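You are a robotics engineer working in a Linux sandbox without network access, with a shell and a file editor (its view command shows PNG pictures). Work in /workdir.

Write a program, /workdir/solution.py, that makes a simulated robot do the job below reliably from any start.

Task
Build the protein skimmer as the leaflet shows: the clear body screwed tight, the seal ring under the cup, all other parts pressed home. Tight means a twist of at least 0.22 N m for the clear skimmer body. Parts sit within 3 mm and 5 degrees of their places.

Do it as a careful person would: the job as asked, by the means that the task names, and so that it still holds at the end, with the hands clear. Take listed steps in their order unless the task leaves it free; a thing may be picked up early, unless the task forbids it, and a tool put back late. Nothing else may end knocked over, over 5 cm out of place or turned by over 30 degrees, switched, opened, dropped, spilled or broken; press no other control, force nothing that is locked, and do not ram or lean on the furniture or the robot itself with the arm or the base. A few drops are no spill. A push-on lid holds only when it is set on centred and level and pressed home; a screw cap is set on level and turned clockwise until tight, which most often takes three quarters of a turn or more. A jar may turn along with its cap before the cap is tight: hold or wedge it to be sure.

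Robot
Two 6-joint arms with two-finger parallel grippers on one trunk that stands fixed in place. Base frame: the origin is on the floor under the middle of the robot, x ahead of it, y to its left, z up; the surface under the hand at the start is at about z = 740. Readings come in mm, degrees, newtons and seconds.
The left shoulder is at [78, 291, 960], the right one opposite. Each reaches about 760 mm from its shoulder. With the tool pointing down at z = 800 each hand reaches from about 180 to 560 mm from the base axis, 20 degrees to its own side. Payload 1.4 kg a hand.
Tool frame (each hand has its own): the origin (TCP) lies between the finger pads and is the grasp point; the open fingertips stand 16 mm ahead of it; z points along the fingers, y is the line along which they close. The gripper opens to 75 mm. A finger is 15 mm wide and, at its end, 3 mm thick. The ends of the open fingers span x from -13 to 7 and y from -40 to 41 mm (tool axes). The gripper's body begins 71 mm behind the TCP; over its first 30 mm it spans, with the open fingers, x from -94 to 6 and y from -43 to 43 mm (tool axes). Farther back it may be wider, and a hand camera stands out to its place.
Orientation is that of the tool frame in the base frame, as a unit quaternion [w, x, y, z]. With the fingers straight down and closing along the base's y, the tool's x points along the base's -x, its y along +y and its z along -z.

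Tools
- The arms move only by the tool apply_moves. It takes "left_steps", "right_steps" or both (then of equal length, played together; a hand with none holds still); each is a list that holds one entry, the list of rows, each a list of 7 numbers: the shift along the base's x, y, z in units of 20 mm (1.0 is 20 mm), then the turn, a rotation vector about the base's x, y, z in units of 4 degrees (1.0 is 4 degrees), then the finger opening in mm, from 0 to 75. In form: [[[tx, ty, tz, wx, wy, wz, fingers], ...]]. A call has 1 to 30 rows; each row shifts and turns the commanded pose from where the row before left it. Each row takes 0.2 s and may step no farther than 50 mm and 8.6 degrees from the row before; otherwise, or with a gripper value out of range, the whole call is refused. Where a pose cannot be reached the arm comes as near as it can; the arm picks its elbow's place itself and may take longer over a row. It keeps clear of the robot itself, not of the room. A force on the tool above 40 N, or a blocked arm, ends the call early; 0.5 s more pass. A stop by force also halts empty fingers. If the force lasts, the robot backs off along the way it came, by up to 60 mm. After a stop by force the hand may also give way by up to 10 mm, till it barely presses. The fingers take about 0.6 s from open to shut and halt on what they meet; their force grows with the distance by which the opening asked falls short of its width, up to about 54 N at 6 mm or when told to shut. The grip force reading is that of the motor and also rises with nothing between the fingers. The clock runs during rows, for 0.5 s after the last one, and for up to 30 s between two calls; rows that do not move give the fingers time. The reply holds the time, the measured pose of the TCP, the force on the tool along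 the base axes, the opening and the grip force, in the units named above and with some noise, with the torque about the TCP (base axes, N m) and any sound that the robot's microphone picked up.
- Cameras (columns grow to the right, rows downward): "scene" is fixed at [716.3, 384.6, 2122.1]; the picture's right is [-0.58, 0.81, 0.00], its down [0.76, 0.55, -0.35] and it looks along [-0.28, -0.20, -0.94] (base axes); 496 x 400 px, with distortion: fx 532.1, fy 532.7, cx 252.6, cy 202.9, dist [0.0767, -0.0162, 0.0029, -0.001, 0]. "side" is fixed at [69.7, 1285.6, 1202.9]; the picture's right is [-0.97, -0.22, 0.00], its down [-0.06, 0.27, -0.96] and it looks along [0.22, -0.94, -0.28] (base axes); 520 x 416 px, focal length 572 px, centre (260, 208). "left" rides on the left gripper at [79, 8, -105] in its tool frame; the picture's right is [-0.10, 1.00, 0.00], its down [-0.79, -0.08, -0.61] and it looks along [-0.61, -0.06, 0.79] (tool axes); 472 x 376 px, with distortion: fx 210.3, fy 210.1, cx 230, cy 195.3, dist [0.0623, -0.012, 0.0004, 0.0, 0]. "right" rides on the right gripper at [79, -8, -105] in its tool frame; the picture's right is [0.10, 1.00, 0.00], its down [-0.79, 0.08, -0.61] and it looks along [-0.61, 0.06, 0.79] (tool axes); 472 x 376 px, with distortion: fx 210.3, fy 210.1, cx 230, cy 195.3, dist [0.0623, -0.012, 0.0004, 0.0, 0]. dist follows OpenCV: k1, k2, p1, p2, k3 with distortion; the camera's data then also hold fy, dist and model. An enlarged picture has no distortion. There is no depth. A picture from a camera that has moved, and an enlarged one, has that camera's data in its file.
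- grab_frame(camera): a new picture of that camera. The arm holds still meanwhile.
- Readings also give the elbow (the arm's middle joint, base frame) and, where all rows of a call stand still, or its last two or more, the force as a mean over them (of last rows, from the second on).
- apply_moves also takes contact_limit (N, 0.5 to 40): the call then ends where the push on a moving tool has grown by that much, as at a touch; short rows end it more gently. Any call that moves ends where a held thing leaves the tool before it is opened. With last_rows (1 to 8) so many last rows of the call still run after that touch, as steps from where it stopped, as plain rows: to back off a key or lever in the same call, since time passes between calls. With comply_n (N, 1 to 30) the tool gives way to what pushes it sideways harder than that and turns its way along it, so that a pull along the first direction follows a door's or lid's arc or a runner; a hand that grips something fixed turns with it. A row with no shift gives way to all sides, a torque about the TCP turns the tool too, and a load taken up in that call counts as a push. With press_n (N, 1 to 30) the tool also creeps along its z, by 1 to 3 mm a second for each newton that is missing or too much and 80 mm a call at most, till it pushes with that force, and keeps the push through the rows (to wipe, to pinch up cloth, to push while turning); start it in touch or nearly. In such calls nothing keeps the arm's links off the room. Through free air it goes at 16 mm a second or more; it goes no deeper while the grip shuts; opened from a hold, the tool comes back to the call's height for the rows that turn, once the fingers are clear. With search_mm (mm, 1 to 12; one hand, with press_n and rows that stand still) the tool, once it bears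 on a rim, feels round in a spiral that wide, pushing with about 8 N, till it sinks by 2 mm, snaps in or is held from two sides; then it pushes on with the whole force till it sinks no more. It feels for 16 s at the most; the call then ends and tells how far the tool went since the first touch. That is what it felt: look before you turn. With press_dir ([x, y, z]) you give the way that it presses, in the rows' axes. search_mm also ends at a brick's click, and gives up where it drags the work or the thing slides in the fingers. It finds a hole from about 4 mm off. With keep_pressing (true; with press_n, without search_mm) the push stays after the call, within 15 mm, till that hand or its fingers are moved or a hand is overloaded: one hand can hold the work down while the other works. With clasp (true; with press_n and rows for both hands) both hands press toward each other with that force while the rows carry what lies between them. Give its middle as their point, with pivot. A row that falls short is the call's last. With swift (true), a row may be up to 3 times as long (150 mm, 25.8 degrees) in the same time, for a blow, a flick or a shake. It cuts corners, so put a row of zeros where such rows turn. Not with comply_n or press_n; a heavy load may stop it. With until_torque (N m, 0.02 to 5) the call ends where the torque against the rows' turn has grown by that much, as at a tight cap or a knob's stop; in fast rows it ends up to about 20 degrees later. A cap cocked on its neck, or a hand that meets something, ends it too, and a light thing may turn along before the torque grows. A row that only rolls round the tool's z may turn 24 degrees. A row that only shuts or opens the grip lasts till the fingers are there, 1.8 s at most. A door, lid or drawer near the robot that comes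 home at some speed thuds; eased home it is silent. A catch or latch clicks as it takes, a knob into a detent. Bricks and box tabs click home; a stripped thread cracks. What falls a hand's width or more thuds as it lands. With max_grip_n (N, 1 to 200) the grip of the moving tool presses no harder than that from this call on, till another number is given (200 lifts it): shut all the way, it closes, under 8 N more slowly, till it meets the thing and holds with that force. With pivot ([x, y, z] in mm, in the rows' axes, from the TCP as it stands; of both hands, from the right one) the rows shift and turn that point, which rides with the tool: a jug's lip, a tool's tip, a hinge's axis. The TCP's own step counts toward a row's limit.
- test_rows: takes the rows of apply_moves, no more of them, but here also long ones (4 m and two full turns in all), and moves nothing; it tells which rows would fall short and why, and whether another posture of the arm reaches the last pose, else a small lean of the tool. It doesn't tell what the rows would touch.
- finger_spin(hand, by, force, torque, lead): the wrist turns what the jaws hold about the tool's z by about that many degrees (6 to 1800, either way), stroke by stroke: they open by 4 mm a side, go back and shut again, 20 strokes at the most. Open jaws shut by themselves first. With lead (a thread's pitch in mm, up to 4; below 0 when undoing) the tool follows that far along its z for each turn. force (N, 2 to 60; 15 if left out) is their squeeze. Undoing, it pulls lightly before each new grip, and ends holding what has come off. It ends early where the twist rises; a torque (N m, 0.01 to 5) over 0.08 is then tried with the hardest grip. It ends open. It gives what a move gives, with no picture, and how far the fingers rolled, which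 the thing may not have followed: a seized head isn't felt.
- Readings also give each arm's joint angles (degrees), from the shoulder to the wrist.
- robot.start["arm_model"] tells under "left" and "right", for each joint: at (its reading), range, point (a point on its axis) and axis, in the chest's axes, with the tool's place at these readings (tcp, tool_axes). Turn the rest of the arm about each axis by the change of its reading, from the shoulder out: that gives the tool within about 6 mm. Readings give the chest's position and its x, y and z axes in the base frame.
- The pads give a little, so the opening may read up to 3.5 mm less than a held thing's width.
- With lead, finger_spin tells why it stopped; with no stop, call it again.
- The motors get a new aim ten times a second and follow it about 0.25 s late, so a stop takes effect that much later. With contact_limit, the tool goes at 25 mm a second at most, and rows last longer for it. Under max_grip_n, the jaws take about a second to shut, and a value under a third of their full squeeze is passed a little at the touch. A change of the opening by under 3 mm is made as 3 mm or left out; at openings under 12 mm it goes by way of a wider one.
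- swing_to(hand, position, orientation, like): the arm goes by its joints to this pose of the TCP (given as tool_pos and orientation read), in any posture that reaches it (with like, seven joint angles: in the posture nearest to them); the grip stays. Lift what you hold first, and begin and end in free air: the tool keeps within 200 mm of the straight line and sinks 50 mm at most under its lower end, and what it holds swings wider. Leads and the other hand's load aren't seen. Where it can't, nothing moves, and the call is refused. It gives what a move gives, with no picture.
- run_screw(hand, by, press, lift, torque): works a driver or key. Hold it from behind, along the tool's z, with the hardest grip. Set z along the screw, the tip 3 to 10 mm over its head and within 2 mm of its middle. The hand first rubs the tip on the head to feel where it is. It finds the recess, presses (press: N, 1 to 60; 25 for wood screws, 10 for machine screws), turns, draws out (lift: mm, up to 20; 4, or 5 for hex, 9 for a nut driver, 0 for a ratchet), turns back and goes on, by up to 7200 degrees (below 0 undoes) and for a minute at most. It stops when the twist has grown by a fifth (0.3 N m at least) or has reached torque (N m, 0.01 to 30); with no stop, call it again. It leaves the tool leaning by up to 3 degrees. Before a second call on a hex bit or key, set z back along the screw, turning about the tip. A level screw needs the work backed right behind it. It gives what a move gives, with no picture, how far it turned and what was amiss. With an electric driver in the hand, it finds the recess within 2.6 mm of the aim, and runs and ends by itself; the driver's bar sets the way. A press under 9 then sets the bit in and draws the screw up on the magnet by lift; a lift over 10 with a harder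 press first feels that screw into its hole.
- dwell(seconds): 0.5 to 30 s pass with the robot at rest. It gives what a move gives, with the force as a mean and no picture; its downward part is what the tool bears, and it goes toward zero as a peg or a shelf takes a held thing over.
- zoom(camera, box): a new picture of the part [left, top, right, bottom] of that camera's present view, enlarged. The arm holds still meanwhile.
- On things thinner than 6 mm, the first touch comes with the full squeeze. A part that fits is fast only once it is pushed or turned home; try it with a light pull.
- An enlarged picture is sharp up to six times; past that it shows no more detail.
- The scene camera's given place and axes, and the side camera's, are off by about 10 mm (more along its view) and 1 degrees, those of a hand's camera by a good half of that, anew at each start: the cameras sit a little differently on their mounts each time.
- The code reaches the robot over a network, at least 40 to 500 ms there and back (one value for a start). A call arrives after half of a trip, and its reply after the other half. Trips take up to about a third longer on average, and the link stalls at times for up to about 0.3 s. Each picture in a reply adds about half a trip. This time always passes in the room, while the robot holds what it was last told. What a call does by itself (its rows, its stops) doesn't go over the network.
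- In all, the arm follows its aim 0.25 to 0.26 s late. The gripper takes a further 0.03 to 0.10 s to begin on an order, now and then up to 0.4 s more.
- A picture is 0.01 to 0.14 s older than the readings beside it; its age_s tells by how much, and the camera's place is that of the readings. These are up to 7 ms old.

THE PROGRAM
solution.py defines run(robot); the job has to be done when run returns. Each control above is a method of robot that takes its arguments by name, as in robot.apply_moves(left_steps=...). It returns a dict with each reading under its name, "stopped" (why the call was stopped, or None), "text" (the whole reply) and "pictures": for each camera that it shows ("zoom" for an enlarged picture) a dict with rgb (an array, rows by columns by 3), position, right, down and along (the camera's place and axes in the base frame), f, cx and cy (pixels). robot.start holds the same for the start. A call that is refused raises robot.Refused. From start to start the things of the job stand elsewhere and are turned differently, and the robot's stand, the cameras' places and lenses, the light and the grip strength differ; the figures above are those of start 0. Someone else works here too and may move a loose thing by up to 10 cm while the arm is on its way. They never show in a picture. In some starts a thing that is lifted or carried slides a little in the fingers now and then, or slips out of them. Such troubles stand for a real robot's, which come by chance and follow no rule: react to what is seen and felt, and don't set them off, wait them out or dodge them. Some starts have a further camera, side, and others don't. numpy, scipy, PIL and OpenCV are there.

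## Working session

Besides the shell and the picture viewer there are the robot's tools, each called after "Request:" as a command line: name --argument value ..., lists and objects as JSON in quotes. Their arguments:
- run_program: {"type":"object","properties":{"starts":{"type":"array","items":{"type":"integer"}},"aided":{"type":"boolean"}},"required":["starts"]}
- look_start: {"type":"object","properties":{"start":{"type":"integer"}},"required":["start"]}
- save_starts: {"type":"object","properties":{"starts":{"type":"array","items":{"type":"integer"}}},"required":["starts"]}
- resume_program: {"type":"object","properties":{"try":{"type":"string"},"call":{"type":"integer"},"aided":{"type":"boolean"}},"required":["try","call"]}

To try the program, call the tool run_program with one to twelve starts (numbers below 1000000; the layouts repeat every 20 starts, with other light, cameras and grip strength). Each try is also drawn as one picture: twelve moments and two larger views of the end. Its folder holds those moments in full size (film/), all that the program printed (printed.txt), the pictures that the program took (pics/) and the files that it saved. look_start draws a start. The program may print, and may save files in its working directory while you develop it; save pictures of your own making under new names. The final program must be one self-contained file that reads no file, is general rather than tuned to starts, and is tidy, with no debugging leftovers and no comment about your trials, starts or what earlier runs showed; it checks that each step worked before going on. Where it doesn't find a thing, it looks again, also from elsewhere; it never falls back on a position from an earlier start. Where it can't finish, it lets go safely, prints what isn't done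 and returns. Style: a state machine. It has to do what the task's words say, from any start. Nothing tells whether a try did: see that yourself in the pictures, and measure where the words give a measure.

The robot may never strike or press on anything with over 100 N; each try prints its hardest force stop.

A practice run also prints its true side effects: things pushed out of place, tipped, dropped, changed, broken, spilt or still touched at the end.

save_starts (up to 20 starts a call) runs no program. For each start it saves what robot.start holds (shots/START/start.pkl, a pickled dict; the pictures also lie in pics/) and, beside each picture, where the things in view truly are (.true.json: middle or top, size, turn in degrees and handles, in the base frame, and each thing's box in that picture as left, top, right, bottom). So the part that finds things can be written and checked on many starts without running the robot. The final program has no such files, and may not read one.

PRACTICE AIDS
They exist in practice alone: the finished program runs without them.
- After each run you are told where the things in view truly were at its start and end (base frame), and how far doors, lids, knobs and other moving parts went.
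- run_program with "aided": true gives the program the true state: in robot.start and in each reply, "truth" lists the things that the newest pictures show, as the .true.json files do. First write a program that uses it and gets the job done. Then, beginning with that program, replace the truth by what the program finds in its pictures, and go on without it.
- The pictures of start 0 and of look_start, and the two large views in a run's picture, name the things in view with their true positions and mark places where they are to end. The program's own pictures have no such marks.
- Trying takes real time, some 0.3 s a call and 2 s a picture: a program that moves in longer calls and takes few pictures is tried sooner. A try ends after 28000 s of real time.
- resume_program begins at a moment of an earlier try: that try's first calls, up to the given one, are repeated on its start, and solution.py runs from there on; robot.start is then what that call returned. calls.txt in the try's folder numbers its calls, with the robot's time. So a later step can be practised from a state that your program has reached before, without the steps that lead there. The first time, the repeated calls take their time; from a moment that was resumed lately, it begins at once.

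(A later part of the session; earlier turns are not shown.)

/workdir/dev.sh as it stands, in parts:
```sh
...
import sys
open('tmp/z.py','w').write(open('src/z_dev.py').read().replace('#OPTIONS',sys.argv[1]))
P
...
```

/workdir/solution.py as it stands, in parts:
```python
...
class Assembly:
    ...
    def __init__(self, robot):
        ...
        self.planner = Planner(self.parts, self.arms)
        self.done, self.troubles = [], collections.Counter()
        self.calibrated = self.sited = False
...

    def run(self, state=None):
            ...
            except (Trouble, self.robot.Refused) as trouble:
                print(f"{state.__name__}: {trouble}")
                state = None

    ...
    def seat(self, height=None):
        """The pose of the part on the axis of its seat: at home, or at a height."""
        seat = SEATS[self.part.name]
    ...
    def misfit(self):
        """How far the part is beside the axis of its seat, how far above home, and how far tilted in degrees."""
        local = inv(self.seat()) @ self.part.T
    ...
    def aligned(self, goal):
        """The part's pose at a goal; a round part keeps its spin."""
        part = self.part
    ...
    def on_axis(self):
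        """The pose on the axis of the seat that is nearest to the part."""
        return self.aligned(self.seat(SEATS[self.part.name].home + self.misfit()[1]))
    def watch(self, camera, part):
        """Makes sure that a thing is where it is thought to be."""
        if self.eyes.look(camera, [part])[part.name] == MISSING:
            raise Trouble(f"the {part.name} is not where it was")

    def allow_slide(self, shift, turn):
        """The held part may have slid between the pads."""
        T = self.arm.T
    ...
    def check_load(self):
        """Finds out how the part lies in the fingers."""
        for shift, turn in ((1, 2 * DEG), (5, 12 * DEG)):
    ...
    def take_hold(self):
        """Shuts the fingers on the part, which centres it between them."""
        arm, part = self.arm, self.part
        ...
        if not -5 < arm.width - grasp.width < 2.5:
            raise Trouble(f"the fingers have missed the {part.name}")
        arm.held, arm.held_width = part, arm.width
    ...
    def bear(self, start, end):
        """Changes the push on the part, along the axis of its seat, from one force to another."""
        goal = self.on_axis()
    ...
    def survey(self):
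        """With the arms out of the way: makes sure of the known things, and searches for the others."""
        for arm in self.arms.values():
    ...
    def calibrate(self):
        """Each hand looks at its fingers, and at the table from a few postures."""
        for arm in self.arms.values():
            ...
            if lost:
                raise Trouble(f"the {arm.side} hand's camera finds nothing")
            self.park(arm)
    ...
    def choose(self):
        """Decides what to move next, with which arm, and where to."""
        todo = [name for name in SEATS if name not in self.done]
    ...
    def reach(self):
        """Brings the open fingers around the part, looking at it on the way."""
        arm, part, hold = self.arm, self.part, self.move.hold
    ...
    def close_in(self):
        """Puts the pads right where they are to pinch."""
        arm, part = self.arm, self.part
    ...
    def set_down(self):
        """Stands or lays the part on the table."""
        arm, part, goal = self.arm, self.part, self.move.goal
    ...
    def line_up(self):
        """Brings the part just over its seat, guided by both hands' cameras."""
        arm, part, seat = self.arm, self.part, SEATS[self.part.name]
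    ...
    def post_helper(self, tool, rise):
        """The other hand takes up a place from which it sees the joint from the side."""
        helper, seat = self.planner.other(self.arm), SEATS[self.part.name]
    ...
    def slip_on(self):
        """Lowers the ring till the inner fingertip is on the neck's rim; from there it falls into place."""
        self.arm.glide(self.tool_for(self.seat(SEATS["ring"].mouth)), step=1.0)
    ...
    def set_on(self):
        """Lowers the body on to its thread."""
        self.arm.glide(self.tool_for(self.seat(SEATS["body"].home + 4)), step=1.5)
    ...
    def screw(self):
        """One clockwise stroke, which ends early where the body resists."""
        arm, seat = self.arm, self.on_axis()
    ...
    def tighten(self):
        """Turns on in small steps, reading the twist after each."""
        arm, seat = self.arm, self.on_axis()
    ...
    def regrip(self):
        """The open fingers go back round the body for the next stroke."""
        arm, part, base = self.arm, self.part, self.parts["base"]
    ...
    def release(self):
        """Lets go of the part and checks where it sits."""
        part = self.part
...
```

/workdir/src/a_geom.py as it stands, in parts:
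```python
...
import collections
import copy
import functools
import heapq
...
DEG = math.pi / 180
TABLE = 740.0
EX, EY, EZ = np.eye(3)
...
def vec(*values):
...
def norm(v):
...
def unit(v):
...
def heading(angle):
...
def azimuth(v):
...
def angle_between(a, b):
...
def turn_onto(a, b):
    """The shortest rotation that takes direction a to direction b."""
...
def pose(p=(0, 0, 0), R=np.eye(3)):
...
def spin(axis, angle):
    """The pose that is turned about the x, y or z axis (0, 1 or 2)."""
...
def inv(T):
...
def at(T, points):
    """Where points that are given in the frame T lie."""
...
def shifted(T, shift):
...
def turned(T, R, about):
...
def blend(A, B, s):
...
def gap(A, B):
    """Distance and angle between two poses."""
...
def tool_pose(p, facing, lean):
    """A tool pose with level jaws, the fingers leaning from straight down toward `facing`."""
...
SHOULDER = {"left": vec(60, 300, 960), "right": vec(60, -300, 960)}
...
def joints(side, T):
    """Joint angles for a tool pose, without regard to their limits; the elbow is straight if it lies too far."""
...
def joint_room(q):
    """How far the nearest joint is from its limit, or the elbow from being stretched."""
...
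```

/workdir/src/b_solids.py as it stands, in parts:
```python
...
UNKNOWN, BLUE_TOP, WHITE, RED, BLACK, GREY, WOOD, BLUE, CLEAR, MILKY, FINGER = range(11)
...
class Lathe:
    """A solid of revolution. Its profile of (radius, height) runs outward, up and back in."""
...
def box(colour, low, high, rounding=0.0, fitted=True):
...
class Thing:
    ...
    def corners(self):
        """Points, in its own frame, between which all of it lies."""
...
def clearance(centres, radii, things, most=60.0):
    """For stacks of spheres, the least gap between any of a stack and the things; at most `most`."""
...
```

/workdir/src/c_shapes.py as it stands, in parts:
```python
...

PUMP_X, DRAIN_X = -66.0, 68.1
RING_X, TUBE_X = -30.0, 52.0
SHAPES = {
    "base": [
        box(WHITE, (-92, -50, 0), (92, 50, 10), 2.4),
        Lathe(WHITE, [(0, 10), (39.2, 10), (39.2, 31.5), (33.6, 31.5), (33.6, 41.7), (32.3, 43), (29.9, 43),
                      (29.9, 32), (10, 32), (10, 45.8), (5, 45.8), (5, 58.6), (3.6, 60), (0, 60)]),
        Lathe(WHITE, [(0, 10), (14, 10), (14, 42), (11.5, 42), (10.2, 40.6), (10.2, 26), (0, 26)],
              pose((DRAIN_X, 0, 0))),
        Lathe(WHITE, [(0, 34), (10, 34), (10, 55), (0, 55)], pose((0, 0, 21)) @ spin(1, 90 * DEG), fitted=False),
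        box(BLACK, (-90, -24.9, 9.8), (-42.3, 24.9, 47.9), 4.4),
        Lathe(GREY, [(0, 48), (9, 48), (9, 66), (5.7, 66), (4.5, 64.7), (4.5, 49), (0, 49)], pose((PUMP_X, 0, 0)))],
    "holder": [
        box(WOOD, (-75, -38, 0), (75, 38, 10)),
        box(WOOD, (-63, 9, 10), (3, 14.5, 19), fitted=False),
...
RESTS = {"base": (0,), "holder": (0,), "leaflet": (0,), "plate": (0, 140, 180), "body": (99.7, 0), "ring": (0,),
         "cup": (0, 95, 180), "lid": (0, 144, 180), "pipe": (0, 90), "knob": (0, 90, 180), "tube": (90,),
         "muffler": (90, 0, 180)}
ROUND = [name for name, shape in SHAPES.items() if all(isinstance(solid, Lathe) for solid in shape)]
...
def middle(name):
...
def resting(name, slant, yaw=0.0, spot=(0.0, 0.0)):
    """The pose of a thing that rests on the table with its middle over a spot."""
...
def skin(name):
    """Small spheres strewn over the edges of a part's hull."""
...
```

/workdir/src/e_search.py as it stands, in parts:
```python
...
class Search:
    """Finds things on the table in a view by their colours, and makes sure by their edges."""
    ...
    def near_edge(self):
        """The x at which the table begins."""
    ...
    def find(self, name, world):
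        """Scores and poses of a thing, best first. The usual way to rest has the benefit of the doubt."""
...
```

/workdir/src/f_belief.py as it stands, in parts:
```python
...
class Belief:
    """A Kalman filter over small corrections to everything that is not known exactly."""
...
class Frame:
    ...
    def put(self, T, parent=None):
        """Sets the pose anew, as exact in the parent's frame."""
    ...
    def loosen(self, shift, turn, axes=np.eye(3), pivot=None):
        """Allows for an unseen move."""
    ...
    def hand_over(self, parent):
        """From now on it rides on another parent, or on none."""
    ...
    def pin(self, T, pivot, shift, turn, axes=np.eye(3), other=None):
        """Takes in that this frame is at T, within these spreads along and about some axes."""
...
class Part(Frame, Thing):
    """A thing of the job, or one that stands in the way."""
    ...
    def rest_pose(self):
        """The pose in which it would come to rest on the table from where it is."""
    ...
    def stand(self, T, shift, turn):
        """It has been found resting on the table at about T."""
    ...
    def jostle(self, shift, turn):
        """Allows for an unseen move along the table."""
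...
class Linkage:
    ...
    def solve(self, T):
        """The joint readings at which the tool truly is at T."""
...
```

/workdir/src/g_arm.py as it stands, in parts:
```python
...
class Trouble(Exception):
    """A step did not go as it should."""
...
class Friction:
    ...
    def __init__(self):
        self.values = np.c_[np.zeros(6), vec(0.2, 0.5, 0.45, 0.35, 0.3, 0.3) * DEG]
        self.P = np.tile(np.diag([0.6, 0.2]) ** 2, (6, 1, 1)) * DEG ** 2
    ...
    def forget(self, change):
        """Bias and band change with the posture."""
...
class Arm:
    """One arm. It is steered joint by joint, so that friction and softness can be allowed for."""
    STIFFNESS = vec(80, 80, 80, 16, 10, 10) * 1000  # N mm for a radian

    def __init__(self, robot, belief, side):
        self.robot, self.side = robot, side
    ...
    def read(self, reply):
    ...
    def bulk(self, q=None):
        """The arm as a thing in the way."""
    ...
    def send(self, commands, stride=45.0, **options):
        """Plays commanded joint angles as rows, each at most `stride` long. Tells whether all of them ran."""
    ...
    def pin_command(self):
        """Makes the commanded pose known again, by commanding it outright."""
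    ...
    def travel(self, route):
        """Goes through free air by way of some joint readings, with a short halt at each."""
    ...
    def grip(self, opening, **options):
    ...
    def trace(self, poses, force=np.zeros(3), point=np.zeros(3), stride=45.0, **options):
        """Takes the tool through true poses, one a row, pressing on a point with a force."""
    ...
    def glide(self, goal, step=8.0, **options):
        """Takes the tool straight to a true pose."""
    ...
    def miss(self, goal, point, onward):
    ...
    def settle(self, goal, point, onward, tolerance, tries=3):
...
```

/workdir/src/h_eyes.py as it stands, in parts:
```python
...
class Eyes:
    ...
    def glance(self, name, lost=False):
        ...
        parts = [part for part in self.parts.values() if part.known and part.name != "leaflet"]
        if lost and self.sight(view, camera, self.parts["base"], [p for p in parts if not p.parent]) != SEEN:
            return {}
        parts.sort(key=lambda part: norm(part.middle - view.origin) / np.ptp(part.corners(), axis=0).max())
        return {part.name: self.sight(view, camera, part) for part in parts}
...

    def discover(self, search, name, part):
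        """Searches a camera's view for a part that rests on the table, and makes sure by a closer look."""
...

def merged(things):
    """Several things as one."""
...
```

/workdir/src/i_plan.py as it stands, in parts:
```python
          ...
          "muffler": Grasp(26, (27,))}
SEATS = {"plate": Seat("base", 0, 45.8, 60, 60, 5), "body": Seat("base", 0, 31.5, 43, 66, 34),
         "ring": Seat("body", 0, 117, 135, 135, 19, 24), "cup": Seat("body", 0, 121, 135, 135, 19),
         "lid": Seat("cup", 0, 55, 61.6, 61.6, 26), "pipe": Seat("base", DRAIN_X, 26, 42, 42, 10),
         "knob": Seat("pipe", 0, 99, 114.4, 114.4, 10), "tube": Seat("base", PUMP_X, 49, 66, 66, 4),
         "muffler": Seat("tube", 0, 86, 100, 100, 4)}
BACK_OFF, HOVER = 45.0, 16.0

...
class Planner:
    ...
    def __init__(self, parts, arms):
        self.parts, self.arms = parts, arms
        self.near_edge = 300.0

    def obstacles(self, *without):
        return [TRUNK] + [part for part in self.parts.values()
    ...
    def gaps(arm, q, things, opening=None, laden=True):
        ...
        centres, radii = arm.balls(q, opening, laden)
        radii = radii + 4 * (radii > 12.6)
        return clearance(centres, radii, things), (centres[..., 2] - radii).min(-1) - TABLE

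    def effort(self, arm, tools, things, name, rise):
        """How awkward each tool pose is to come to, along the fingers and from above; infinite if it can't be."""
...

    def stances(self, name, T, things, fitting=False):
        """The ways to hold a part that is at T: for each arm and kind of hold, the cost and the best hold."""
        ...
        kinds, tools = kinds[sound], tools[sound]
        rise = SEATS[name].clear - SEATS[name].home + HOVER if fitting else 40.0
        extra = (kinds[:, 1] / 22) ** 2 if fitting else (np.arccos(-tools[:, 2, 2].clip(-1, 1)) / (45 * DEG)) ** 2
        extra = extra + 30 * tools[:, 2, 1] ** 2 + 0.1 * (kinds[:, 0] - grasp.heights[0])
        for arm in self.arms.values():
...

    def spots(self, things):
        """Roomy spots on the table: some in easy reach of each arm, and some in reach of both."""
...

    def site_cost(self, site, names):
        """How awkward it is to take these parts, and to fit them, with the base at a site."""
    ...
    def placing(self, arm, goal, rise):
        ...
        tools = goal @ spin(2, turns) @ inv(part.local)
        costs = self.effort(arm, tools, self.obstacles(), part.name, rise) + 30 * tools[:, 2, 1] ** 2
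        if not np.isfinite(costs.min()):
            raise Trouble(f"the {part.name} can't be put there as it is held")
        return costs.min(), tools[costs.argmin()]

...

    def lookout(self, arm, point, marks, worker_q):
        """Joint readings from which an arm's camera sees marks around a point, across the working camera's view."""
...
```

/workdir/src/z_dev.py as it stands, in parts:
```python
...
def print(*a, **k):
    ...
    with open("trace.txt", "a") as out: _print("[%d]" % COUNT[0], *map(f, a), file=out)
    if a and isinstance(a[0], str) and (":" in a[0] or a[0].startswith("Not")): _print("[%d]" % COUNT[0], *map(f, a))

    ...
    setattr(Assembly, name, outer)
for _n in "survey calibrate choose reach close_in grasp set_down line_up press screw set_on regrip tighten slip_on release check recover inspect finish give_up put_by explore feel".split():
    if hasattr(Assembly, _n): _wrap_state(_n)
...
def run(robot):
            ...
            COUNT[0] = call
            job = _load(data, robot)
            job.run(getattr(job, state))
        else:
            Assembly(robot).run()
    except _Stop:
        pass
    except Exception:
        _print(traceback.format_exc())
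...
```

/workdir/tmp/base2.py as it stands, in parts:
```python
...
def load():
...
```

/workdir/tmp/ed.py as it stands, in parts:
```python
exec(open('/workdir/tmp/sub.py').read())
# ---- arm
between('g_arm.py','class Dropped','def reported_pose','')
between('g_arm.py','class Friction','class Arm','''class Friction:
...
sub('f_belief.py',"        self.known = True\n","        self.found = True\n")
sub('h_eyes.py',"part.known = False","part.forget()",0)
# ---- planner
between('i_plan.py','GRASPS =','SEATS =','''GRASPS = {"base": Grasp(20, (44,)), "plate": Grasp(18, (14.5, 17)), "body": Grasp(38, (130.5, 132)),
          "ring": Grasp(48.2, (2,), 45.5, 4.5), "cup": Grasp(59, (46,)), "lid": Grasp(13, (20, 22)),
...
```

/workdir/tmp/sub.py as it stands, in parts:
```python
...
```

```bash
cd /workdir && cat > tmp/e.py <<'E'
exec(open('/workdir/tmp/sub.py').read())
# ---- shapes
between('c_shapes.py','    "base": [','    "holder": [','''    "base": [
        box(WHITE, (-92, -49.8, 0), (92, 49.8, 12.2), 2.2),
        Lathe(WHITE, [(0, 12.2), (39, 12.2), (39, 33.4), (33.5, 33.4), (33.5, 43.8), (32.2, 45.1), (30.2, 45.1),
                      (30.2, 33.7), (9.8, 33.7), (9.8, 48), (5, 48), (5, 60.8), (3.6, 62.2), (0, 62.2)]),
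        Lathe(WHITE, [(0, 12.2), (14, 12.2), (14, 44.1), (11.7, 44.1), (10.4, 42.7), (10.4, 28), (0, 28)],
              pose((DRAIN_X, 0, 0))),
        Lathe(WHITE, [(0, 34), (10, 34), (10, 55), (0, 55)], pose((0, 0, 23)) @ spin(1, 90 * DEG), fitted=False),
        box(BLACK, (-90, -24.9, 12), (-42.2, 24.9, 50.1), 4.4),
        Lathe(GREY, [(0, 50.2), (9, 50.2), (9, 66), (5.45, 66), (4.25, 64.7), (4.25, 51), (0, 51)],
              pose((PUMP_X, 0, 0)))],
''')
sub('c_shapes.py','PUMP_X, DRAIN_X = -66.0, 68.1','PUMP_X, DRAIN_X = -66.1, 68.1')
sub('i_plan.py','Seat("base", 0, 45.8, 60, 60, 5), "body": Seat("base", 0, 31.5, 43, 66, 34)','Seat("base", 0, 48, 62, 62, 5), "body": Seat("base", 0, 34, 45, 68, 34)')
sub('i_plan.py','DRAIN_X, 26, 42, 42, 10','DRAIN_X, 28, 44, 44, 10')
sub('i_plan.py','PUMP_X, 49, 66','PUMP_X, 52, 66')
sub('g_arm.py','vec(0.2, 0.5, 0.45, 0.35, 0.3, 0.3)','vec(0.2, 0.45, 0.65, 0.5, 0.3, 0.3)')
# ---- planner
sub('i_plan.py','''        radii = radii + 4 * (radii > 12.6)
        return clearance(centres, radii, things), (centres[..., 2] - radii).min(-1) - TABLE
''','''        radii = radii + 4 * (radii > 12.6)
        turret = (norm(centres - SHOULDER[arm.side]) - radii)[..., :-Arm.LINK_BALLS].min(-1) - 85
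        return np.minimum(clearance(centres, radii, things), turret), (centres[..., 2] - radii).min(-1) - TABLE
''')
sub('g_arm.py','''  # N mm for a radian
''','''  # N mm for a radian
    LINK_BALLS = 11  # the last of its spheres, which fill the links
''')
sub('i_plan.py','''        self.near_edge = 300.0
''','''        self.near_edge = 300.0
        self.mishaps = []  # tool poses at which something has gone wrong
''')
sub('i_plan.py','''    def stances(self''','''    def misgivings(self, tools):
        """What speaks against tool poses besides the effort: jaws that are not level, and mishaps nearby."""
        return 30 * tools[:, 2, 1] ** 2 + sum(1.5 * (gap(tools, T)[0] < 50) * (gap(tools, T)[1] < 25 * DEG)
                                              for T in self.mishaps)

    def stances(self''')
sub('i_plan.py','extra = extra + 30 * tools[:, 2, 1] ** 2 + 0.1','extra = extra + self.misgivings(tools) + 0.1')
between('i_plan.py','    def spots(self','    def site_cost','''    def stages(self, name, things):
        """Poses in which a part can rest at roomy spots: some in easy reach of each arm, some in reach of both."""
        grid = np.stack(np.meshgrid(np.arange(max(self.near_edge + 55, 260), 560, 25), np.arange(-475.0, 480, 25)), -1)
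        grid = grid.reshape(-1, 2)
        column = np.stack([np.c_[grid, np.full(len(grid), TABLE + z)] for z in (8, 50, 100)], 1)
        room = np.minimum(clearance(column, 0.0, things, 120), grid[:, 0] - self.near_edge + 30)
        left, right = (norm(grid - shoulder[:2]) for shoulder in SHOULDER.values())
        spots = []
        for far in (np.abs(left - 320), np.abs(right - 320), np.maximum(left, right) - 380) * 2:
            merit = room - 0.35 * far - sum(200 * (norm(grid - spot) < 70) for spot in spots)
            spots.append(grid[np.where(room > 45, merit, merit - 500).argmax()])
        poses = [resting(name, slant, yaw * DEG, spot) for spot in spots
                 for slant in RESTS[name] if slant < 120 and (slant == 0 or name != "cup")
                 for yaw in (range(0, 360, 30) if slant or name not in ROUND else (0,))]
        return [T for T in poses if clearance(at(T, skin(name)[:, :3]), 2.0, things) > 18]

    def next_move(self, name):
        """The first move of the cheapest series of moves that brings a part home."""
        part, things = self.parts[name], self.obstacles(name, "holder" if name == "ring" else None)
        home = self.stances(name, home_pose(name, self.parts["base"].T), things, fitting=True)
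        starts = self.stances(name, part.T, things)

        def link(here, there):
            shared = [key for key in here if key in there]
            return min(((3 + here[key][0] + there[key][0], key) for key in shared), default=(np.inf, None))

        best, key = link(starts, home)
        goal = None
        if best > 7:
            stages = self.stages(name, self.obstacles(name))
            ways = [self.stances(name, T, things) for T in stages]
            rolls = [3.0 * (T[2, 2] < 0.9) for T in stages]
            remaining = [roll + link(way, home)[0] for way, roll in zip(ways, rolls)]
            for _ in range(2):
                onward = sorted(range(len(ways)), key=remaining.__getitem__)[:30]
                remaining = [min([remaining[i]] + [rolls[i] + link(way, ways[k])[0] + remaining[k] for k in onward])
                             for i, way in enumerate(ways)]
            for T, way, rest in zip(stages, ways, remaining):
                cost, first = link(starts, way)
                if cost + rest < best:
                    best, key, goal = cost + rest, first, T
        if key is None:
            raise Trouble(f"there is no way to bring the {name} home")
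        self.cost = best
        return Move(key[0], starts[key][1], goal)

    def lay_by(self, arm):
        """A move that sets the held part down as it is held."""
        stages = self.stages(arm.held.name, self.obstacles())
        costs = [self.placing(arm, T, LIFT)[0] + 3.0 * (T[2, 2] < 0.9) for T in stages]
        if min(costs, default=np.inf) == np.inf:
            raise Trouble(f"there is no place to set the {arm.held.name} down")
        return Move(arm.side, inv(arm.held.local), stages[np.argmin(costs)])

''')
sub('i_plan.py','''        costs = self.effort(arm, tools, self.obstacles(), part.name, rise) + 30 * tools[:, 2, 1] ** 2
        if not np.isfinite(costs.min()):
            raise Trouble(f"the {part.name} can't be put there as it is held")
''','''        costs = self.effort(arm, tools, self.obstacles(), part.name, rise) + self.misgivings(tools)
''')
sub('i_plan.py','BACK_OFF, HOVER = 45.0, 16.0','BACK_OFF, LIFT, HOVER = 45.0, 40.0, 16.0')
sub('i_plan.py','+ HOVER if fitting else 40.0','+ HOVER if fitting else LIFT')
# ---- eyes
sub('h_eyes.py','''        if lost and self.sight(view, camera, self.parts["base"], [p for p in parts if not p.parent]) != SEEN:
            return {}
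''','''        loose = [part for part in parts if not part.parent]
        if lost and not (loose and self.sight(view, camera, loose[0], loose) == SEEN):
            return {}
''')
between('h_eyes.py','    def discover(self','def merged','''    def finds_on(self, name, part, parent, place):
        """Whether a camera sees a part at a place on another."""
        if parent.known:
            part.put(parent.T @ pose(place), parent)
            part.loosen((2, 2, 1), 2 * DEG)
            part.found = True
            if self.look(name, [part])[part.name] == SEEN:
                return True
            part.forget()
        return False

    def finds_on_table(self, name, part, search):
        """Searches a camera's view for a part that rests on the table, and makes sure by a closer look."""
        camera = self.cameras[name]
        search.view.T = camera.T
        for score, T in search.find(part.name, self.scenery(camera.T[:3, 3]))[:3]:
            if score < 0.22:
                break
            part.stand(T, 60, 20 * DEG)
            part.pin(part.T, part.middle, (2, 2, 25), 2 * DEG, camera.T[:3, :3], camera)
            if self.look(name, [part])[part.name] != MISSING:
                return True
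            part.forget()
        return False


''')
E
python3 tmp/e.py
cat > src/j_job.py <<'E'
# ------------------------------------------------------------------ the job

SEARCH_ORDER = ("leaflet", "base", "holder", "ring", "tube", "body", "muffler", "lid", "plate", "knob", "cup", "pipe")
IN_HOLDER = {"ring": (RING_X, 0, 19), "tube": (TUBE_X, 0, 10)}
LOOKOUTS = ((290, 250, -15, 0), (350, 130, -85, 10), (340, 330, 35, 5), (330, 200, -20, 25))  # x, y, facing, lean
FAR_LOOKOUTS = ((420, 440, 15, 10), (440, 200, -15, 15), (280, 480, 60, 5), (250, 60, -70, 0))
PUSHES = (10, 17, 24, 30, 34)  # N
SCREW_PUSH, TIGHTEN_PUSHES = 10.0, (18.0, 24.0, 30.0)  # N; they keep the base from turning along
FIRM, TIGHT = 0.33, 0.42  # N m as read, which includes up to 0.08 of friction in the wrist
MOST_TRIES, MOST_STROKES = 14, 16  # for one step of the leaflet


class Assembly:
    """The state machine. Each state is a method that returns the next one; Trouble leads to `recover`.

    survey > calibrate > explore > choose > reach > close_in > grasp
    grasp > set_down > choose                        to turn a part or to pass it to the other arm
    grasp > line_up > press or slip_on > release > choose
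    grasp > line_up > set_on > screw <> regrip > tighten > release > choose
    choose > finish
    """

    def __init__(self, robot):
        self.robot = robot
        belief = Belief()
        self.parts = {name: Part(belief, name) for name in SHAPES}
        self.arms = {side: Arm(robot, belief, side) for side in SHOULDER}
        self.eyes = Eyes(robot, belief, self.parts, self.arms)
        self.planner = Planner(self.parts, self.arms)
        self.todo = list(SEATS)
        self.tally = collections.Counter()  # of tries, troubles and strokes in the present step
        self.calibrated = self.sited = False
        self.part, self.arm, self.helper, self.move = self.parts["base"], self.arms["left"], None, None

    def run(self, state=None):
        state = state or self.survey
        while state:
            try:
                state = state()
            except (Trouble, self.robot.Refused) as trouble:
                print(f"{state.__name__}: {trouble}")
                self.tally.update(("tries", "troubles"))
                state = self.recover if self.tally["tries"] < MOST_TRIES else self.give_up

    # ---- moving

    def go(self, arm, T):
        arm.travel(self.planner.route(arm, arm.linkage.solve(T)))

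    def park(self, arm):
        goal = joints(arm.side, tool_pose((150, 520 * arm.sign, 1020), -15 * DEG * arm.sign, 22 * DEG))
        if np.abs(arm.q - goal).max() > 5 * DEG:
            arm.travel(self.planner.route(arm, goal))

    def go_to_lookout(self, arm, x, y, facing, lean):
        self.go(arm, tool_pose((x, y * arm.sign, 1000), facing * DEG * arm.sign, lean * DEG))

    def post_helper(self, tool, rise):
        """The other hand takes up a place from which it sees the joint from the side."""
        helper, seat = self.planner.other(self.arm), SEATS[self.part.name]
        mouth = self.seat(seat.mouth)
        marks = at(mouth, heading(np.arange(8) * 45 * DEG) * (seat.radius + 6) + 2 * EZ)
        postures = self.arm.linkage.solve(np.array([tool, shifted(tool, rise * EZ), backed(tool, BACK_OFF)]))
        helper.opening, self.helper = 75.0, None
        for q in self.planner.lookout(helper, mouth[:3, 3], marks, postures):
            with contextlib.suppress(Trouble):
                helper.travel(self.planner.route(helper, q))
                self.eyes.glance(helper.side)
                self.helper = helper
                return
        self.park(helper)

    def draw_back(self):
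        self.arm.glide(backed(self.arm.T, BACK_OFF), step=6.0)

    def bear(self, start, end):
        """Changes the push on the part, along the axis of its seat, from one force to another."""
        goal = self.on_axis()
        forces = np.linspace(start, end, 2 + int(abs(end - start) / 3))[1:]
        self.arm.trace([self.tool_for(goal)] * len(forces), -forces[:, None] * goal[:3, 2], goal[:3, 3])

    # ---- the part and its seat

    def seat(self, height=None):
        """The pose of the part on the axis of its seat: at home, or at a height."""
        seat = SEATS[self.part.name]
        return self.parts[seat.onto].T @ pose((seat.x, 0, seat.home if height is None else height))

    def misfit(self):
        """How far the part is beside the axis of its seat, how far above home, and how far tilted in degrees."""
        local = inv(self.seat()) @ self.part.T
        return vec(norm(local[:2, 3]), local[2, 3], angle_between(local[:3, 2], EZ) / DEG)

    def entered(self):
        """Whether the part has gone in at the mouth of its seat."""
        seat = SEATS.get(self.part.name)
        return bool(seat) and (np.abs(self.misfit()) < (5, seat.mouth - seat.home - 2.5, 10)).all()

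    def aligned(self, goal):
        """The part's pose at a goal; a round part keeps its spin."""
        part = self.part
        return pose(goal[:3, 3], turn_onto(part.axis, goal[:3, 2]) @ part.T[:3, :3]) if part.name in ROUND else goal

    def tool_for(self, goal):
        return self.aligned(goal) @ inv(self.part.local)

    def on_axis(self):
        """The pose on the axis of the seat that is nearest to the part."""
        return self.aligned(self.seat(SEATS[self.part.name].home + self.misfit()[1]))

    # ---- looking

    def watch(self, camera, part):
        """Makes sure that a thing is where it is thought to be."""
        if self.eyes.look(camera, [part])[part.name] == MISSING:
            raise Trouble(f"the {part.name} is not where it was")

    def look_about(self):
        """The working hand takes its bearings, and the scene camera checks on loose things that it misses."""
        for name, result in self.eyes.glance(self.arm.side).items():
            if result == MISSING and not self.parts[name].parent and not self.tally["troubles"]:
                self.watch("scene", self.parts[name])

    def missing(self):
        return [self.parts[name] for name in SEARCH_ORDER if not self.parts[name].known]

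    def seek(self, camera, view):
        """Looks for the missing things: in the holder, on their seats and all over the table."""
        search = Search(view)
        for part in self.missing():
            places = [("holder", IN_HOLDER[part.name])] if part.name in IN_HOLDER else []
            if part is self.part and part.name in self.todo:
                seat = SEATS[part.name]
                places.append((seat.onto, (seat.x, 0, seat.home + 2)))
            if part.known or any(self.eyes.finds_on(camera, part, self.parts[on], place) for on, place in places):
                continue
            if part.name in self.todo or part.name not in SEATS:
                self.eyes.finds_on_table(camera, part, search)
        return search

    def allow_slide(self, shift, turn):
        """The held part may have slid between the pads."""
        T = self.arm.T
        droop = turn if GRASPS[self.part.name].out else 0.2 * DEG
        self.part.loosen((shift, 0.1, shift), (droop, turn, 0.2 * DEG), T[:3, :3], at(T, PINCH))

    def check_load(self):
        """Finds out how the part lies in the fingers."""
        for shift, turn in ((1, 2 * DEG), (3, 9 * DEG)):
            self.allow_slide(shift, turn)
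            if self.eyes.look(self.arm.side, [self.arm.fingers, self.part])[self.part.name] != MISSING:
                return

    def measure(self, closely):
        """Looks at the part and its seat with both hands' cameras, and tells whether any sees the part."""
        seat = SEATS[self.part.name]
        onto = self.parts[seat.onto]
        rim = heading(np.arange(8) * 45 * DEG) * seat.radius
        points = np.vstack([at(self.seat(seat.mouth - 8), rim), at(self.part.T, rim + 8 * EZ), at(self.part.T, rim)])
        if not closely:
            points = np.vstack([at(thing.T, thing.corners()) for thing in (onto, self.part)])
        things = [self.parts["base"]] * (seat.onto != "base") + [onto, self.part]
        seen = [self.eyes.look(arm.side, things, points, 8.0) for arm in (self.arm, self.helper) if arm]
        results = {view[onto.name] for view in seen}
        if MISSING in results and SEEN not in results and not any(view["base"] == SEEN for view in seen):
            raise Trouble(f"the {onto.name} is not where it was")
        return any(view[self.part.name] == SEEN for view in seen)

    # ---- gripping

    def take_hold(self):
        """Shuts the fingers on the part, which centres it between them."""
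        arm, part = self.arm, self.part
        grasp = GRASPS[part.name]
        arm.grip(0)
        if not max(grasp.width - 5, 2) < arm.width < grasp.width + 2.5:
            raise Trouble(f"the fingers have missed the {part.name}")
        arm.held, arm.held_width = part, arm.width
        part.hand_over(arm.linkage)
        part.loosen((1, 3, 0.5), 2 * DEG, arm.T[:3, :3], at(arm.T, PINCH))
        jaws = arm.T[:3, 1]
        pinched = at(part.T, EZ * at(inv(part.local), PINCH + EZ * grasp.shallow)[2])
        pinched += jaws * math.copysign(grasp.out, jaws @ (arm.T[:3, 3] - pinched))
        centred = turned(part.T, turn_onto(part.axis, unit(part.axis - jaws * (jaws @ part.axis))), pinched)
        part.pin(shifted(centred, jaws * (jaws @ (arm.T[:3, 3] - pinched))), pinched, (50, 0.4, 50),
                 (0.7 * DEG, 1, 0.7 * DEG), arm.T[:3, :3], arm.linkage)

    def let_go(self, parent):
        self.arm.held = None
        self.part.hand_over(parent)
        self.arm.grip(jaw_opening(self.part.name))

    # ---- states: finding things

    def survey(self):
        """With the arms out of the way: makes sure of the known things, and searches for the others."""
        for arm in self.arms.values():
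            self.park(arm)
        for name in SEARCH_ORDER:
            part = self.parts[name]
            if part.known and part is not self.arm.held and (name in self.todo or name not in SEATS):
                part.jostle(3, 3 * DEG)
                if self.eyes.look("scene", [part])[name] == MISSING:
                    part.forget()
        self.sited &= self.parts["base"].known
        if self.missing():
            self.planner.near_edge = self.seek("scene", self.eyes.overview("scene")).near_edge()
        return self.explore if self.calibrated else self.calibrate

    def calibrate(self):
        """Each hand looks at its fingers, and at the table from a few postures."""
        for arm in self.arms.values():
            tips = at(arm.T, [(x, y, z) for x, z in ((7, 16), (-40, -25)) for y in (-45, 45)])
            for _ in range(2):
                self.eyes.look(arm.side, [arm.fingers], tips)
            lost = True
            for lookout in LOOKOUTS:
                self.go_to_lookout(arm, *lookout)
                lost = not self.eyes.glance(arm.side, lost) and lost
            if lost:
                raise Trouble(f"the {arm.side} hand's camera finds nothing")
            self.park(arm)
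        self.calibrated = True
        return self.explore

    def explore(self):
        """Searches from elsewhere for what the scene camera has not found: from the side, and by the hands."""
        def complete():
            return all(self.parts[name].known for name in ["base", *self.todo])

        if not complete() and "side" in self.eyes.cameras and self.eyes.glance("side", lost=True):
            self.seek("side", self.eyes.overview("side"))
        for arm in self.arms.values():
            for lookout in LOOKOUTS + FAR_LOOKOUTS:
                if not complete():
                    self.go_to_lookout(arm, *lookout)
                    self.eyes.glance(arm.side)
                    self.seek(arm.side, self.eyes.cameras[arm.side].view())
            self.park(arm)
        return self.choose

    # ---- states: taking a part

    def choose(self):
        """Decides what to move next, with which arm, and where to."""
        if not self.todo:
            return self.finish
        self.tally["tries"] += 1
        if self.tally["tries"] > MOST_TRIES:
            return self.give_up
        for name in ("base", self.todo[0]):
            if not self.parts[name].known:
                raise Trouble(f"the {name} is nowhere to be seen")
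        bare = "plate" in self.todo and self.parts["plate"].parent is not self.parts["base"]
        move = self.planner.base_move(self.todo) if bare and not self.sited else None
        self.sited = move is None
        if self.arm.held:
            return self.line_up if self.sited and self.move.goal is None else self.put_by
        self.part = self.parts["base" if move else self.todo[0]]
        self.move = move or self.planner.next_move(self.part.name)
        self.arm, self.helper = self.arms[self.move.side], None
        return self.reach

    def reach(self):
        """Brings the open fingers around the part, looking at it on the way."""
        arm, part, hold = self.arm, self.part, self.move.hold
        self.park(self.planner.other(arm))
        arm.opening = jaw_opening(part.name)
        high = shifted(backed(part.T @ hold, BACK_OFF), LIFT * EZ)
        if joint_room(arm.linkage.solve(high)) > 3 * DEG:
            self.go(arm, high)
            self.look_about()
            self.watch(arm.side, part)
        self.go(arm, backed(part.T @ hold, BACK_OFF))
        self.watch(arm.side, part)
        goal = backed(part.T @ hold, 26)
        arm.settle(goal, at(goal, PINCH), goal[:3, 2], (2, 3), tries=2)
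        self.watch(arm.side, part)
        arm.glide(backed(part.T @ hold, 4), step=3.0)
        return self.close_in

    def close_in(self):
        """Puts the pads right where they are to pinch."""
        arm, part = self.arm, self.part
        for _ in range(3):
            goal = part.T @ self.move.hold
            arm.settle(goal, at(goal, PINCH), goal[:3, 2], (1.3, 1.2))
            self.watch(arm.side, part)
            if (arm.miss(part.T @ self.move.hold, at(goal, PINCH), goal[:3, 2]) < (2.0, 1.8)).all():
                break
        if GRASPS[part.name].dip:
            arm.glide(shifted(part.T @ self.move.hold, -GRASPS[part.name].dip * EZ), step=1.0)
        return self.grasp

    def grasp(self):
        """Takes the part and lifts it, unless it is in its seat already."""
        entered = self.entered()
        self.take_hold()
        if entered:
            return self.screw if self.part.name == "body" else self.press
        self.arm.glide(shifted(self.arm.T, LIFT * EZ), step=5.0)
        self.check_load()
        return self.line_up if self.move.goal is None else self.set_down

    def put_by(self):
        """Finds a place for a part that can't go where it was meant to."""
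        self.move = self.planner.lay_by(self.arm)
        return self.set_down

    def set_down(self):
        """Stands or lays the part on the table."""
        arm, part, goal = self.arm, self.part, self.move.goal
        cost, tool = self.planner.placing(arm, goal, LIFT)
        if cost == np.inf:
            return self.put_by
        self.go(arm, shifted(tool, (LIFT - 5) * EZ))
        self.check_load()
        self.look_about()
        tool = self.tool_for(goal)
        arm.settle(shifted(tool, 10 * EZ), at(goal, middle(part.name)), -EZ, (2, 2))
        arm.glide(shifted(tool, -2 * EZ), step=2.0)
        self.let_go(None)
        self.draw_back()
        self.sited |= part.name == "base"
        part.loosen(2, 3 * DEG, pivot=part.middle)
        part.pin(part.rest_pose(), part.middle, (50, 50, 0.2), (0.2 * DEG, 0.2 * DEG, 1))
        if part.slant > 45:
            part.jostle(8, 6 * DEG)
            self.eyes.look("scene", [part])
        self.watch(arm.side, part)
        return self.choose

    # ---- states: fitting it

    def line_up(self):
        """Brings the part just over its seat, guided by both hands' cameras."""
        arm, part, seat = self.arm, self.part, SEATS[self.part.name]
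        rise = seat.clear - seat.home + HOVER
        cost, tool = self.planner.placing(arm, self.seat(seat.home + seat.drop), rise)
        if cost == np.inf:
            return self.put_by
        self.go(arm, shifted(tool, rise * EZ))
        self.check_load()
        self.watch(arm.side, self.parts["base"])
        self.post_helper(tool, rise)
        self.allow_slide(1, 2 * DEG)
        self.measure(False)
        if seat.clear > seat.mouth:
            self.hover(seat.clear + 4, 2.0)
        self.hover(seat.mouth + (6 if seat.drop else 4), 0.8)
        return {"body": self.set_on, "ring": self.slip_on}.get(part.name, self.press)

    def hover(self, height, tolerance):
        """Holds the part on the axis of its seat at a height."""
        arm = self.arm
        for _ in range(4):
            goal = self.seat(height)
            arm.settle(self.tool_for(goal), goal[:3, 3], -goal[:3, 2], (tolerance, 2.5))
            self.allow_slide(0.3, 0.5 * DEG)
            if not self.measure(True):
                self.check_load()
            goal = self.seat(height)
            if arm.miss(self.tool_for(goal), goal[:3, 3], goal[:3, 2])[0] < 1.3 * tolerance:
                return

    def press(self):
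        """Pushes the part home, harder and harder till it snaps in."""
        arm, force = self.arm, 0
        arm.heard = ""
        arm.glide(self.tool_for(self.seat()), step=1.5)
        if not self.entered():
            return self.feel
        for more in PUSHES:
            if "snap" in arm.heard:
                break
            self.bear(force, more)
            force = more
        self.bear(force, 0)
        if "snap" not in arm.heard:
            raise Trouble(f"the {self.part.name} has not snapped in")
        return self.release

    def feel(self):
        """The part bears on the rim of its seat, so it feels round for the way in."""
        arm = self.arm
        self.bear(0, 0)
        arm.send([joints(arm.side, arm.command)] * 3, press_n=8, search_mm=5, press_dir=[0.0, 0.0, -1.0])
        arm.pin_command()
        if self.misfit()[1] > SEATS[self.part.name].mouth - SEATS[self.part.name].home - 2.5:
            raise Trouble(f"the {self.part.name} does not go in")
        self.allow_slide(2, 3 * DEG)
        self.part.pin(self.on_axis(), self.part.origin, (0.3, 0.3, 9), 1, other=self.parts["base"])
        return self.release if "snap" in arm.heard else self.press

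    def slip_on(self):
        """Lowers the ring till the inner fingertip is on the neck's rim; from there it falls into place."""
        self.arm.glide(self.tool_for(self.seat(SEATS["ring"].mouth)), step=1.0)
        return self.release

    def set_on(self):
        """Lowers the body on to its thread."""
        self.arm.glide(self.tool_for(self.seat(SEATS["body"].home + 4)), step=1.5)
        self.measure(True)
        if not self.entered():
            raise Trouble("the body does not go on to its thread")
        self.park(self.planner.other(self.arm))
        self.helper = None
        return self.screw

    def screw(self):
        """One clockwise stroke, which ends early where the body resists."""
        arm, seat = self.arm, self.on_axis()
        self.tally["strokes"] += 1
        if self.tally["strokes"] > MOST_STROKES:
            raise Trouble("the body does not get tight")
        tools = self.planner.sweep(arm, self.tool_for(seat), seat, -3 * DEG)
        self.bear(0, SCREW_PUSH)
        for first in range(0, len(tools), 30):
            if not arm.trace(tools[first:first + 30], -SCREW_PUSH * seat[:3, 2], seat[:3, 3], until_torque=0.1):
                arm.pin_command()
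                return self.tighten
            if arm.torque @ seat[:3, 2] > 0.25:
                self.bear(SCREW_PUSH, 0)
                return self.tighten
        self.bear(SCREW_PUSH, 0)
        return self.regrip

    def tighten(self):
        """Turns on in small steps, reading the twist after each."""
        arm, seat = self.arm, self.on_axis()
        tools = self.planner.sweep(arm, self.tool_for(seat), seat, -2 * DEG)[1:16]
        push = TIGHTEN_PUSHES[min(self.tally["slack"], 2)]
        self.bear(0, push)
        twists = np.zeros(1)
        for tool in tools:
            arm.trace([tool], -push * seat[:3, 2], seat[:3, 3])
            twists = np.r_[twists, arm.torque @ seat[:3, 2]]
            tight, free = twists[-1] > TIGHT or (twists > FIRM).sum() > 4, len(twists) > 5 and twists.max() < 0.17
            if tight or free:
                self.bear(push, 0)
                return self.release if tight else self.screw if len(tools) > 10 else self.regrip
        self.bear(push, 0)
        self.tally["slack"] += len(tools) > 10
        return self.regrip

    def regrip(self):
        """The open fingers go back round the body for the next stroke."""
        arm, part, base = self.arm, self.part, self.parts["base"]

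        def straight_over():
            spun = azimuth((inv(part.T) @ arm.T)[:3, 0]) + math.pi
            return part.T @ axial_hold(spun, GRASPS["body"].heights[0])

        self.let_go(base)
        part.loosen(3, 2 * DEG)
        part.pin(self.on_axis(), part.origin, (0.2, 0.2, 9), (0.2 * DEG, 0.2 * DEG, 9), other=base)
        base.jostle(1.5, 3 * DEG)
        arm.trace(self.planner.sweep(arm, shifted(straight_over(), 3 * EZ), part.T, 7 * DEG))
        self.measure(False)
        goal = straight_over()
        arm.settle(goal, at(goal, PINCH), goal[:3, 2], (1.2, 1.5))
        self.take_hold()
        return self.screw

    def release(self):
        """Lets go of the part and checks where it sits."""
        part, onto = self.part, self.parts[SEATS[self.part.name].onto]
        self.let_go(onto)
        self.draw_back()
        if SEATS[part.name].drop:
            part.put(self.aligned(self.seat()), onto)
        part.loosen((1, 1, 3), 2 * DEG)
        self.parts["base"].jostle(1, (3 if part.name == "body" else 0.7) * DEG)
        seen = [self.measure(closely) for closely in (False, True)]
        if not any(seen) or (np.abs(self.misfit()) > (2.5, 2.2, 4)).any():
            raise Trouble(f"the {part.name} does not sit as it should")
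        part.pin(self.aligned(self.seat()), part.origin, 0.3, (0.3 * DEG, 0.3 * DEG, 9), other=onto)
        self.todo.remove(part.name)
        self.tally.clear()
        self.planner.mishaps.clear()
        return self.choose

    # ---- states: trouble and the end

    def recover(self):
        """Gets the working hand clear. It leaves a part that is in its seat, and keeps one that is not."""
        arm, self.helper = self.arm, None
        self.planner.mishaps.append(arm.T)
        for each in self.arms.values():
            each.pin_command()
        if arm.held and self.entered():
            self.let_go(self.parts[SEATS[self.part.name].onto])
            self.part.loosen(1, 2 * DEG)
        elif not arm.held:
            arm.grip(max(arm.opening, jaw_opening(self.part.name)))
        way_out = self.planner.way_out(arm)
        if way_out is not None:
            arm.glide(way_out, step=6.0)
        return self.survey

    def give_up(self):
        """Sets down what is held and takes the hands away."""
        with contextlib.suppress(Trouble, self.robot.Refused):
            self.recover()
        for _ in range(3):
            with contextlib.suppress(Trouble, self.robot.Refused):
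                if self.arm.held:
                    self.put_by()()
        return self.finish

    def finish(self):
        for arm in self.arms.values():
            with contextlib.suppress(Trouble, self.robot.Refused):
                self.park(arm)
        print("Not fitted: " + ", ".join(self.todo) if self.todo else "The skimmer is built.")


def run(robot):
    Assembly(robot).run()
E
python3 - <<'E'
exec(open('/workdir/tmp/sub.py').read())
sub('a_geom.py','import copy\n','import contextlib\nimport copy\n')
sub('i_plan.py','''    def lookout(self''','''    def way_out(self, arm):
        """A tool pose close by that gets an arm clear, if there is one: back along the fingers, or up with a load."""
        tools = [shifted(arm.T, LIFT * EZ), backed(arm.T, BACK_OFF)][::1 if arm.held else -1]
        tools = np.array(tools + [blend(arm.T, T, 0.5) for T in tools])
        q = arm.linkage.solve(tools)
        things = self.obstacles() + [self.other(arm).bulk()]
        least = min(20, *self.gaps(arm, arm.q, things))
        fine = (joint_room(q) > DEG) & (np.minimum(*self.gaps(arm, q, things)) > least)
        return tools[fine.argmax()] if fine.any() else None

    def lookout(self''')
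sub('z_dev.py','"survey calibrate choose reach close_in grasp set_down line_up press screw set_on regrip tighten slip_on release check recover inspect finish give_up put_by explore feel"','"survey calibrate choose reach close_in grasp set_down line_up press screw set_on regrip tighten slip_on release recover finish give_up put_by explore feel"')
sub('z_dev.py','''            job = _load(data, robot)
''','''            job = _load(data, robot)
            if not hasattr(job, "todo"):
                job.todo = [n for n in SEATS if n not in job.done]; job.tally = collections.Counter(); job.planner.mishaps = []
                b = job.parts["base"]; b.local = shifted(b.local, -2 * EZ); b.loosen(1, 0.1 * DEG)
                for p in job.parts.values():
                    if p.parent is b: p.local = shifted(p.local, 2 * EZ)
''')
sub('z_dev.py','''a[0].startswith("Not"))''','''a[0].startswith("The"))''')
E
./dev.sh 'RESUME=("023_start14",361,"choose")'
```

```text
(no output)
```

Request:
resume_program --try "023_start14" --call 361 --aided true

```text
start 14: the program ran to its end; ended at 941 s after 209 calls; force stops 0; side effects: none; picture: runs/025_start14/film.png
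truly, at the start (base frame, mm): skimmer base middle [379.0, -73.0, 773.0], turned 118.0 degrees; black seal ring middle [490.0, -277.0, 761.0], turned -95.0 degrees; red bubble plate middle [442.0, 105.0, 750.0], turned 33.0 degrees; clear skimmer body middle [590.0, 346.0, 773.0], turned -113.0 degrees; collection cup middle [357.0, -410.0, 771.0], turned 176.0 degrees; red cup lid middle [589.0, -237.0, 753.0], turned -87.0 degrees; grey drain pipe middle [405.0, 335.0, 797.0], turned -87.0 degrees; red level knob middle [543.0, -30.0, 754.0], turned -100.0 degrees; blue air tube middle [482.0, -359.0, 800.0], turned -95.0 degrees; white air muffler middle [440.0, -473.0, 753.0], turned -160.0 degrees; skimmer parts holder middle [487.0, -307.0, 754.0], turned -95.0 degrees
truly, at the end (base frame, mm): skimmer base middle [377.0, -75.0, 773.0], turned 120.0 degrees; black seal ring middle [377.0, -75.0, 893.0], turned -165.0 degrees; red bubble plate middle [377.0, -75.0, 798.0], turned 104.0 degrees; clear skimmer body middle [377.0, -75.0, 842.0], turned -93.0 degrees; collection cup middle [377.0, -75.0, 926.0], turned -136.0 degrees; red cup lid middle [377.0, -75.0, 964.0], turned -55.0 degrees; grey drain pipe middle [344.0, -16.0, 826.0], turned -54.0 degrees; red level knob middle [344.0, -16.0, 881.0], turned 116.0 degrees; blue air tube middle [483.0, -363.0, 800.0], turned -95.0 degrees; white air muffler middle [440.0, -473.0, 753.0], turned -160.0 degrees
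[398] release: the knob does not sit as it should
[424] press: the knob has not snapped in
[449] press: the knob has not snapped in
[476] press: the knob has not snapped in
[503] press: the knob has not snapped in
[533] press: the knob has not snapped in
[567] press: the knob has not snapped in
[570] Not fitted: knob, tube, muffler
wall 486 cpu 59 calls 570
```

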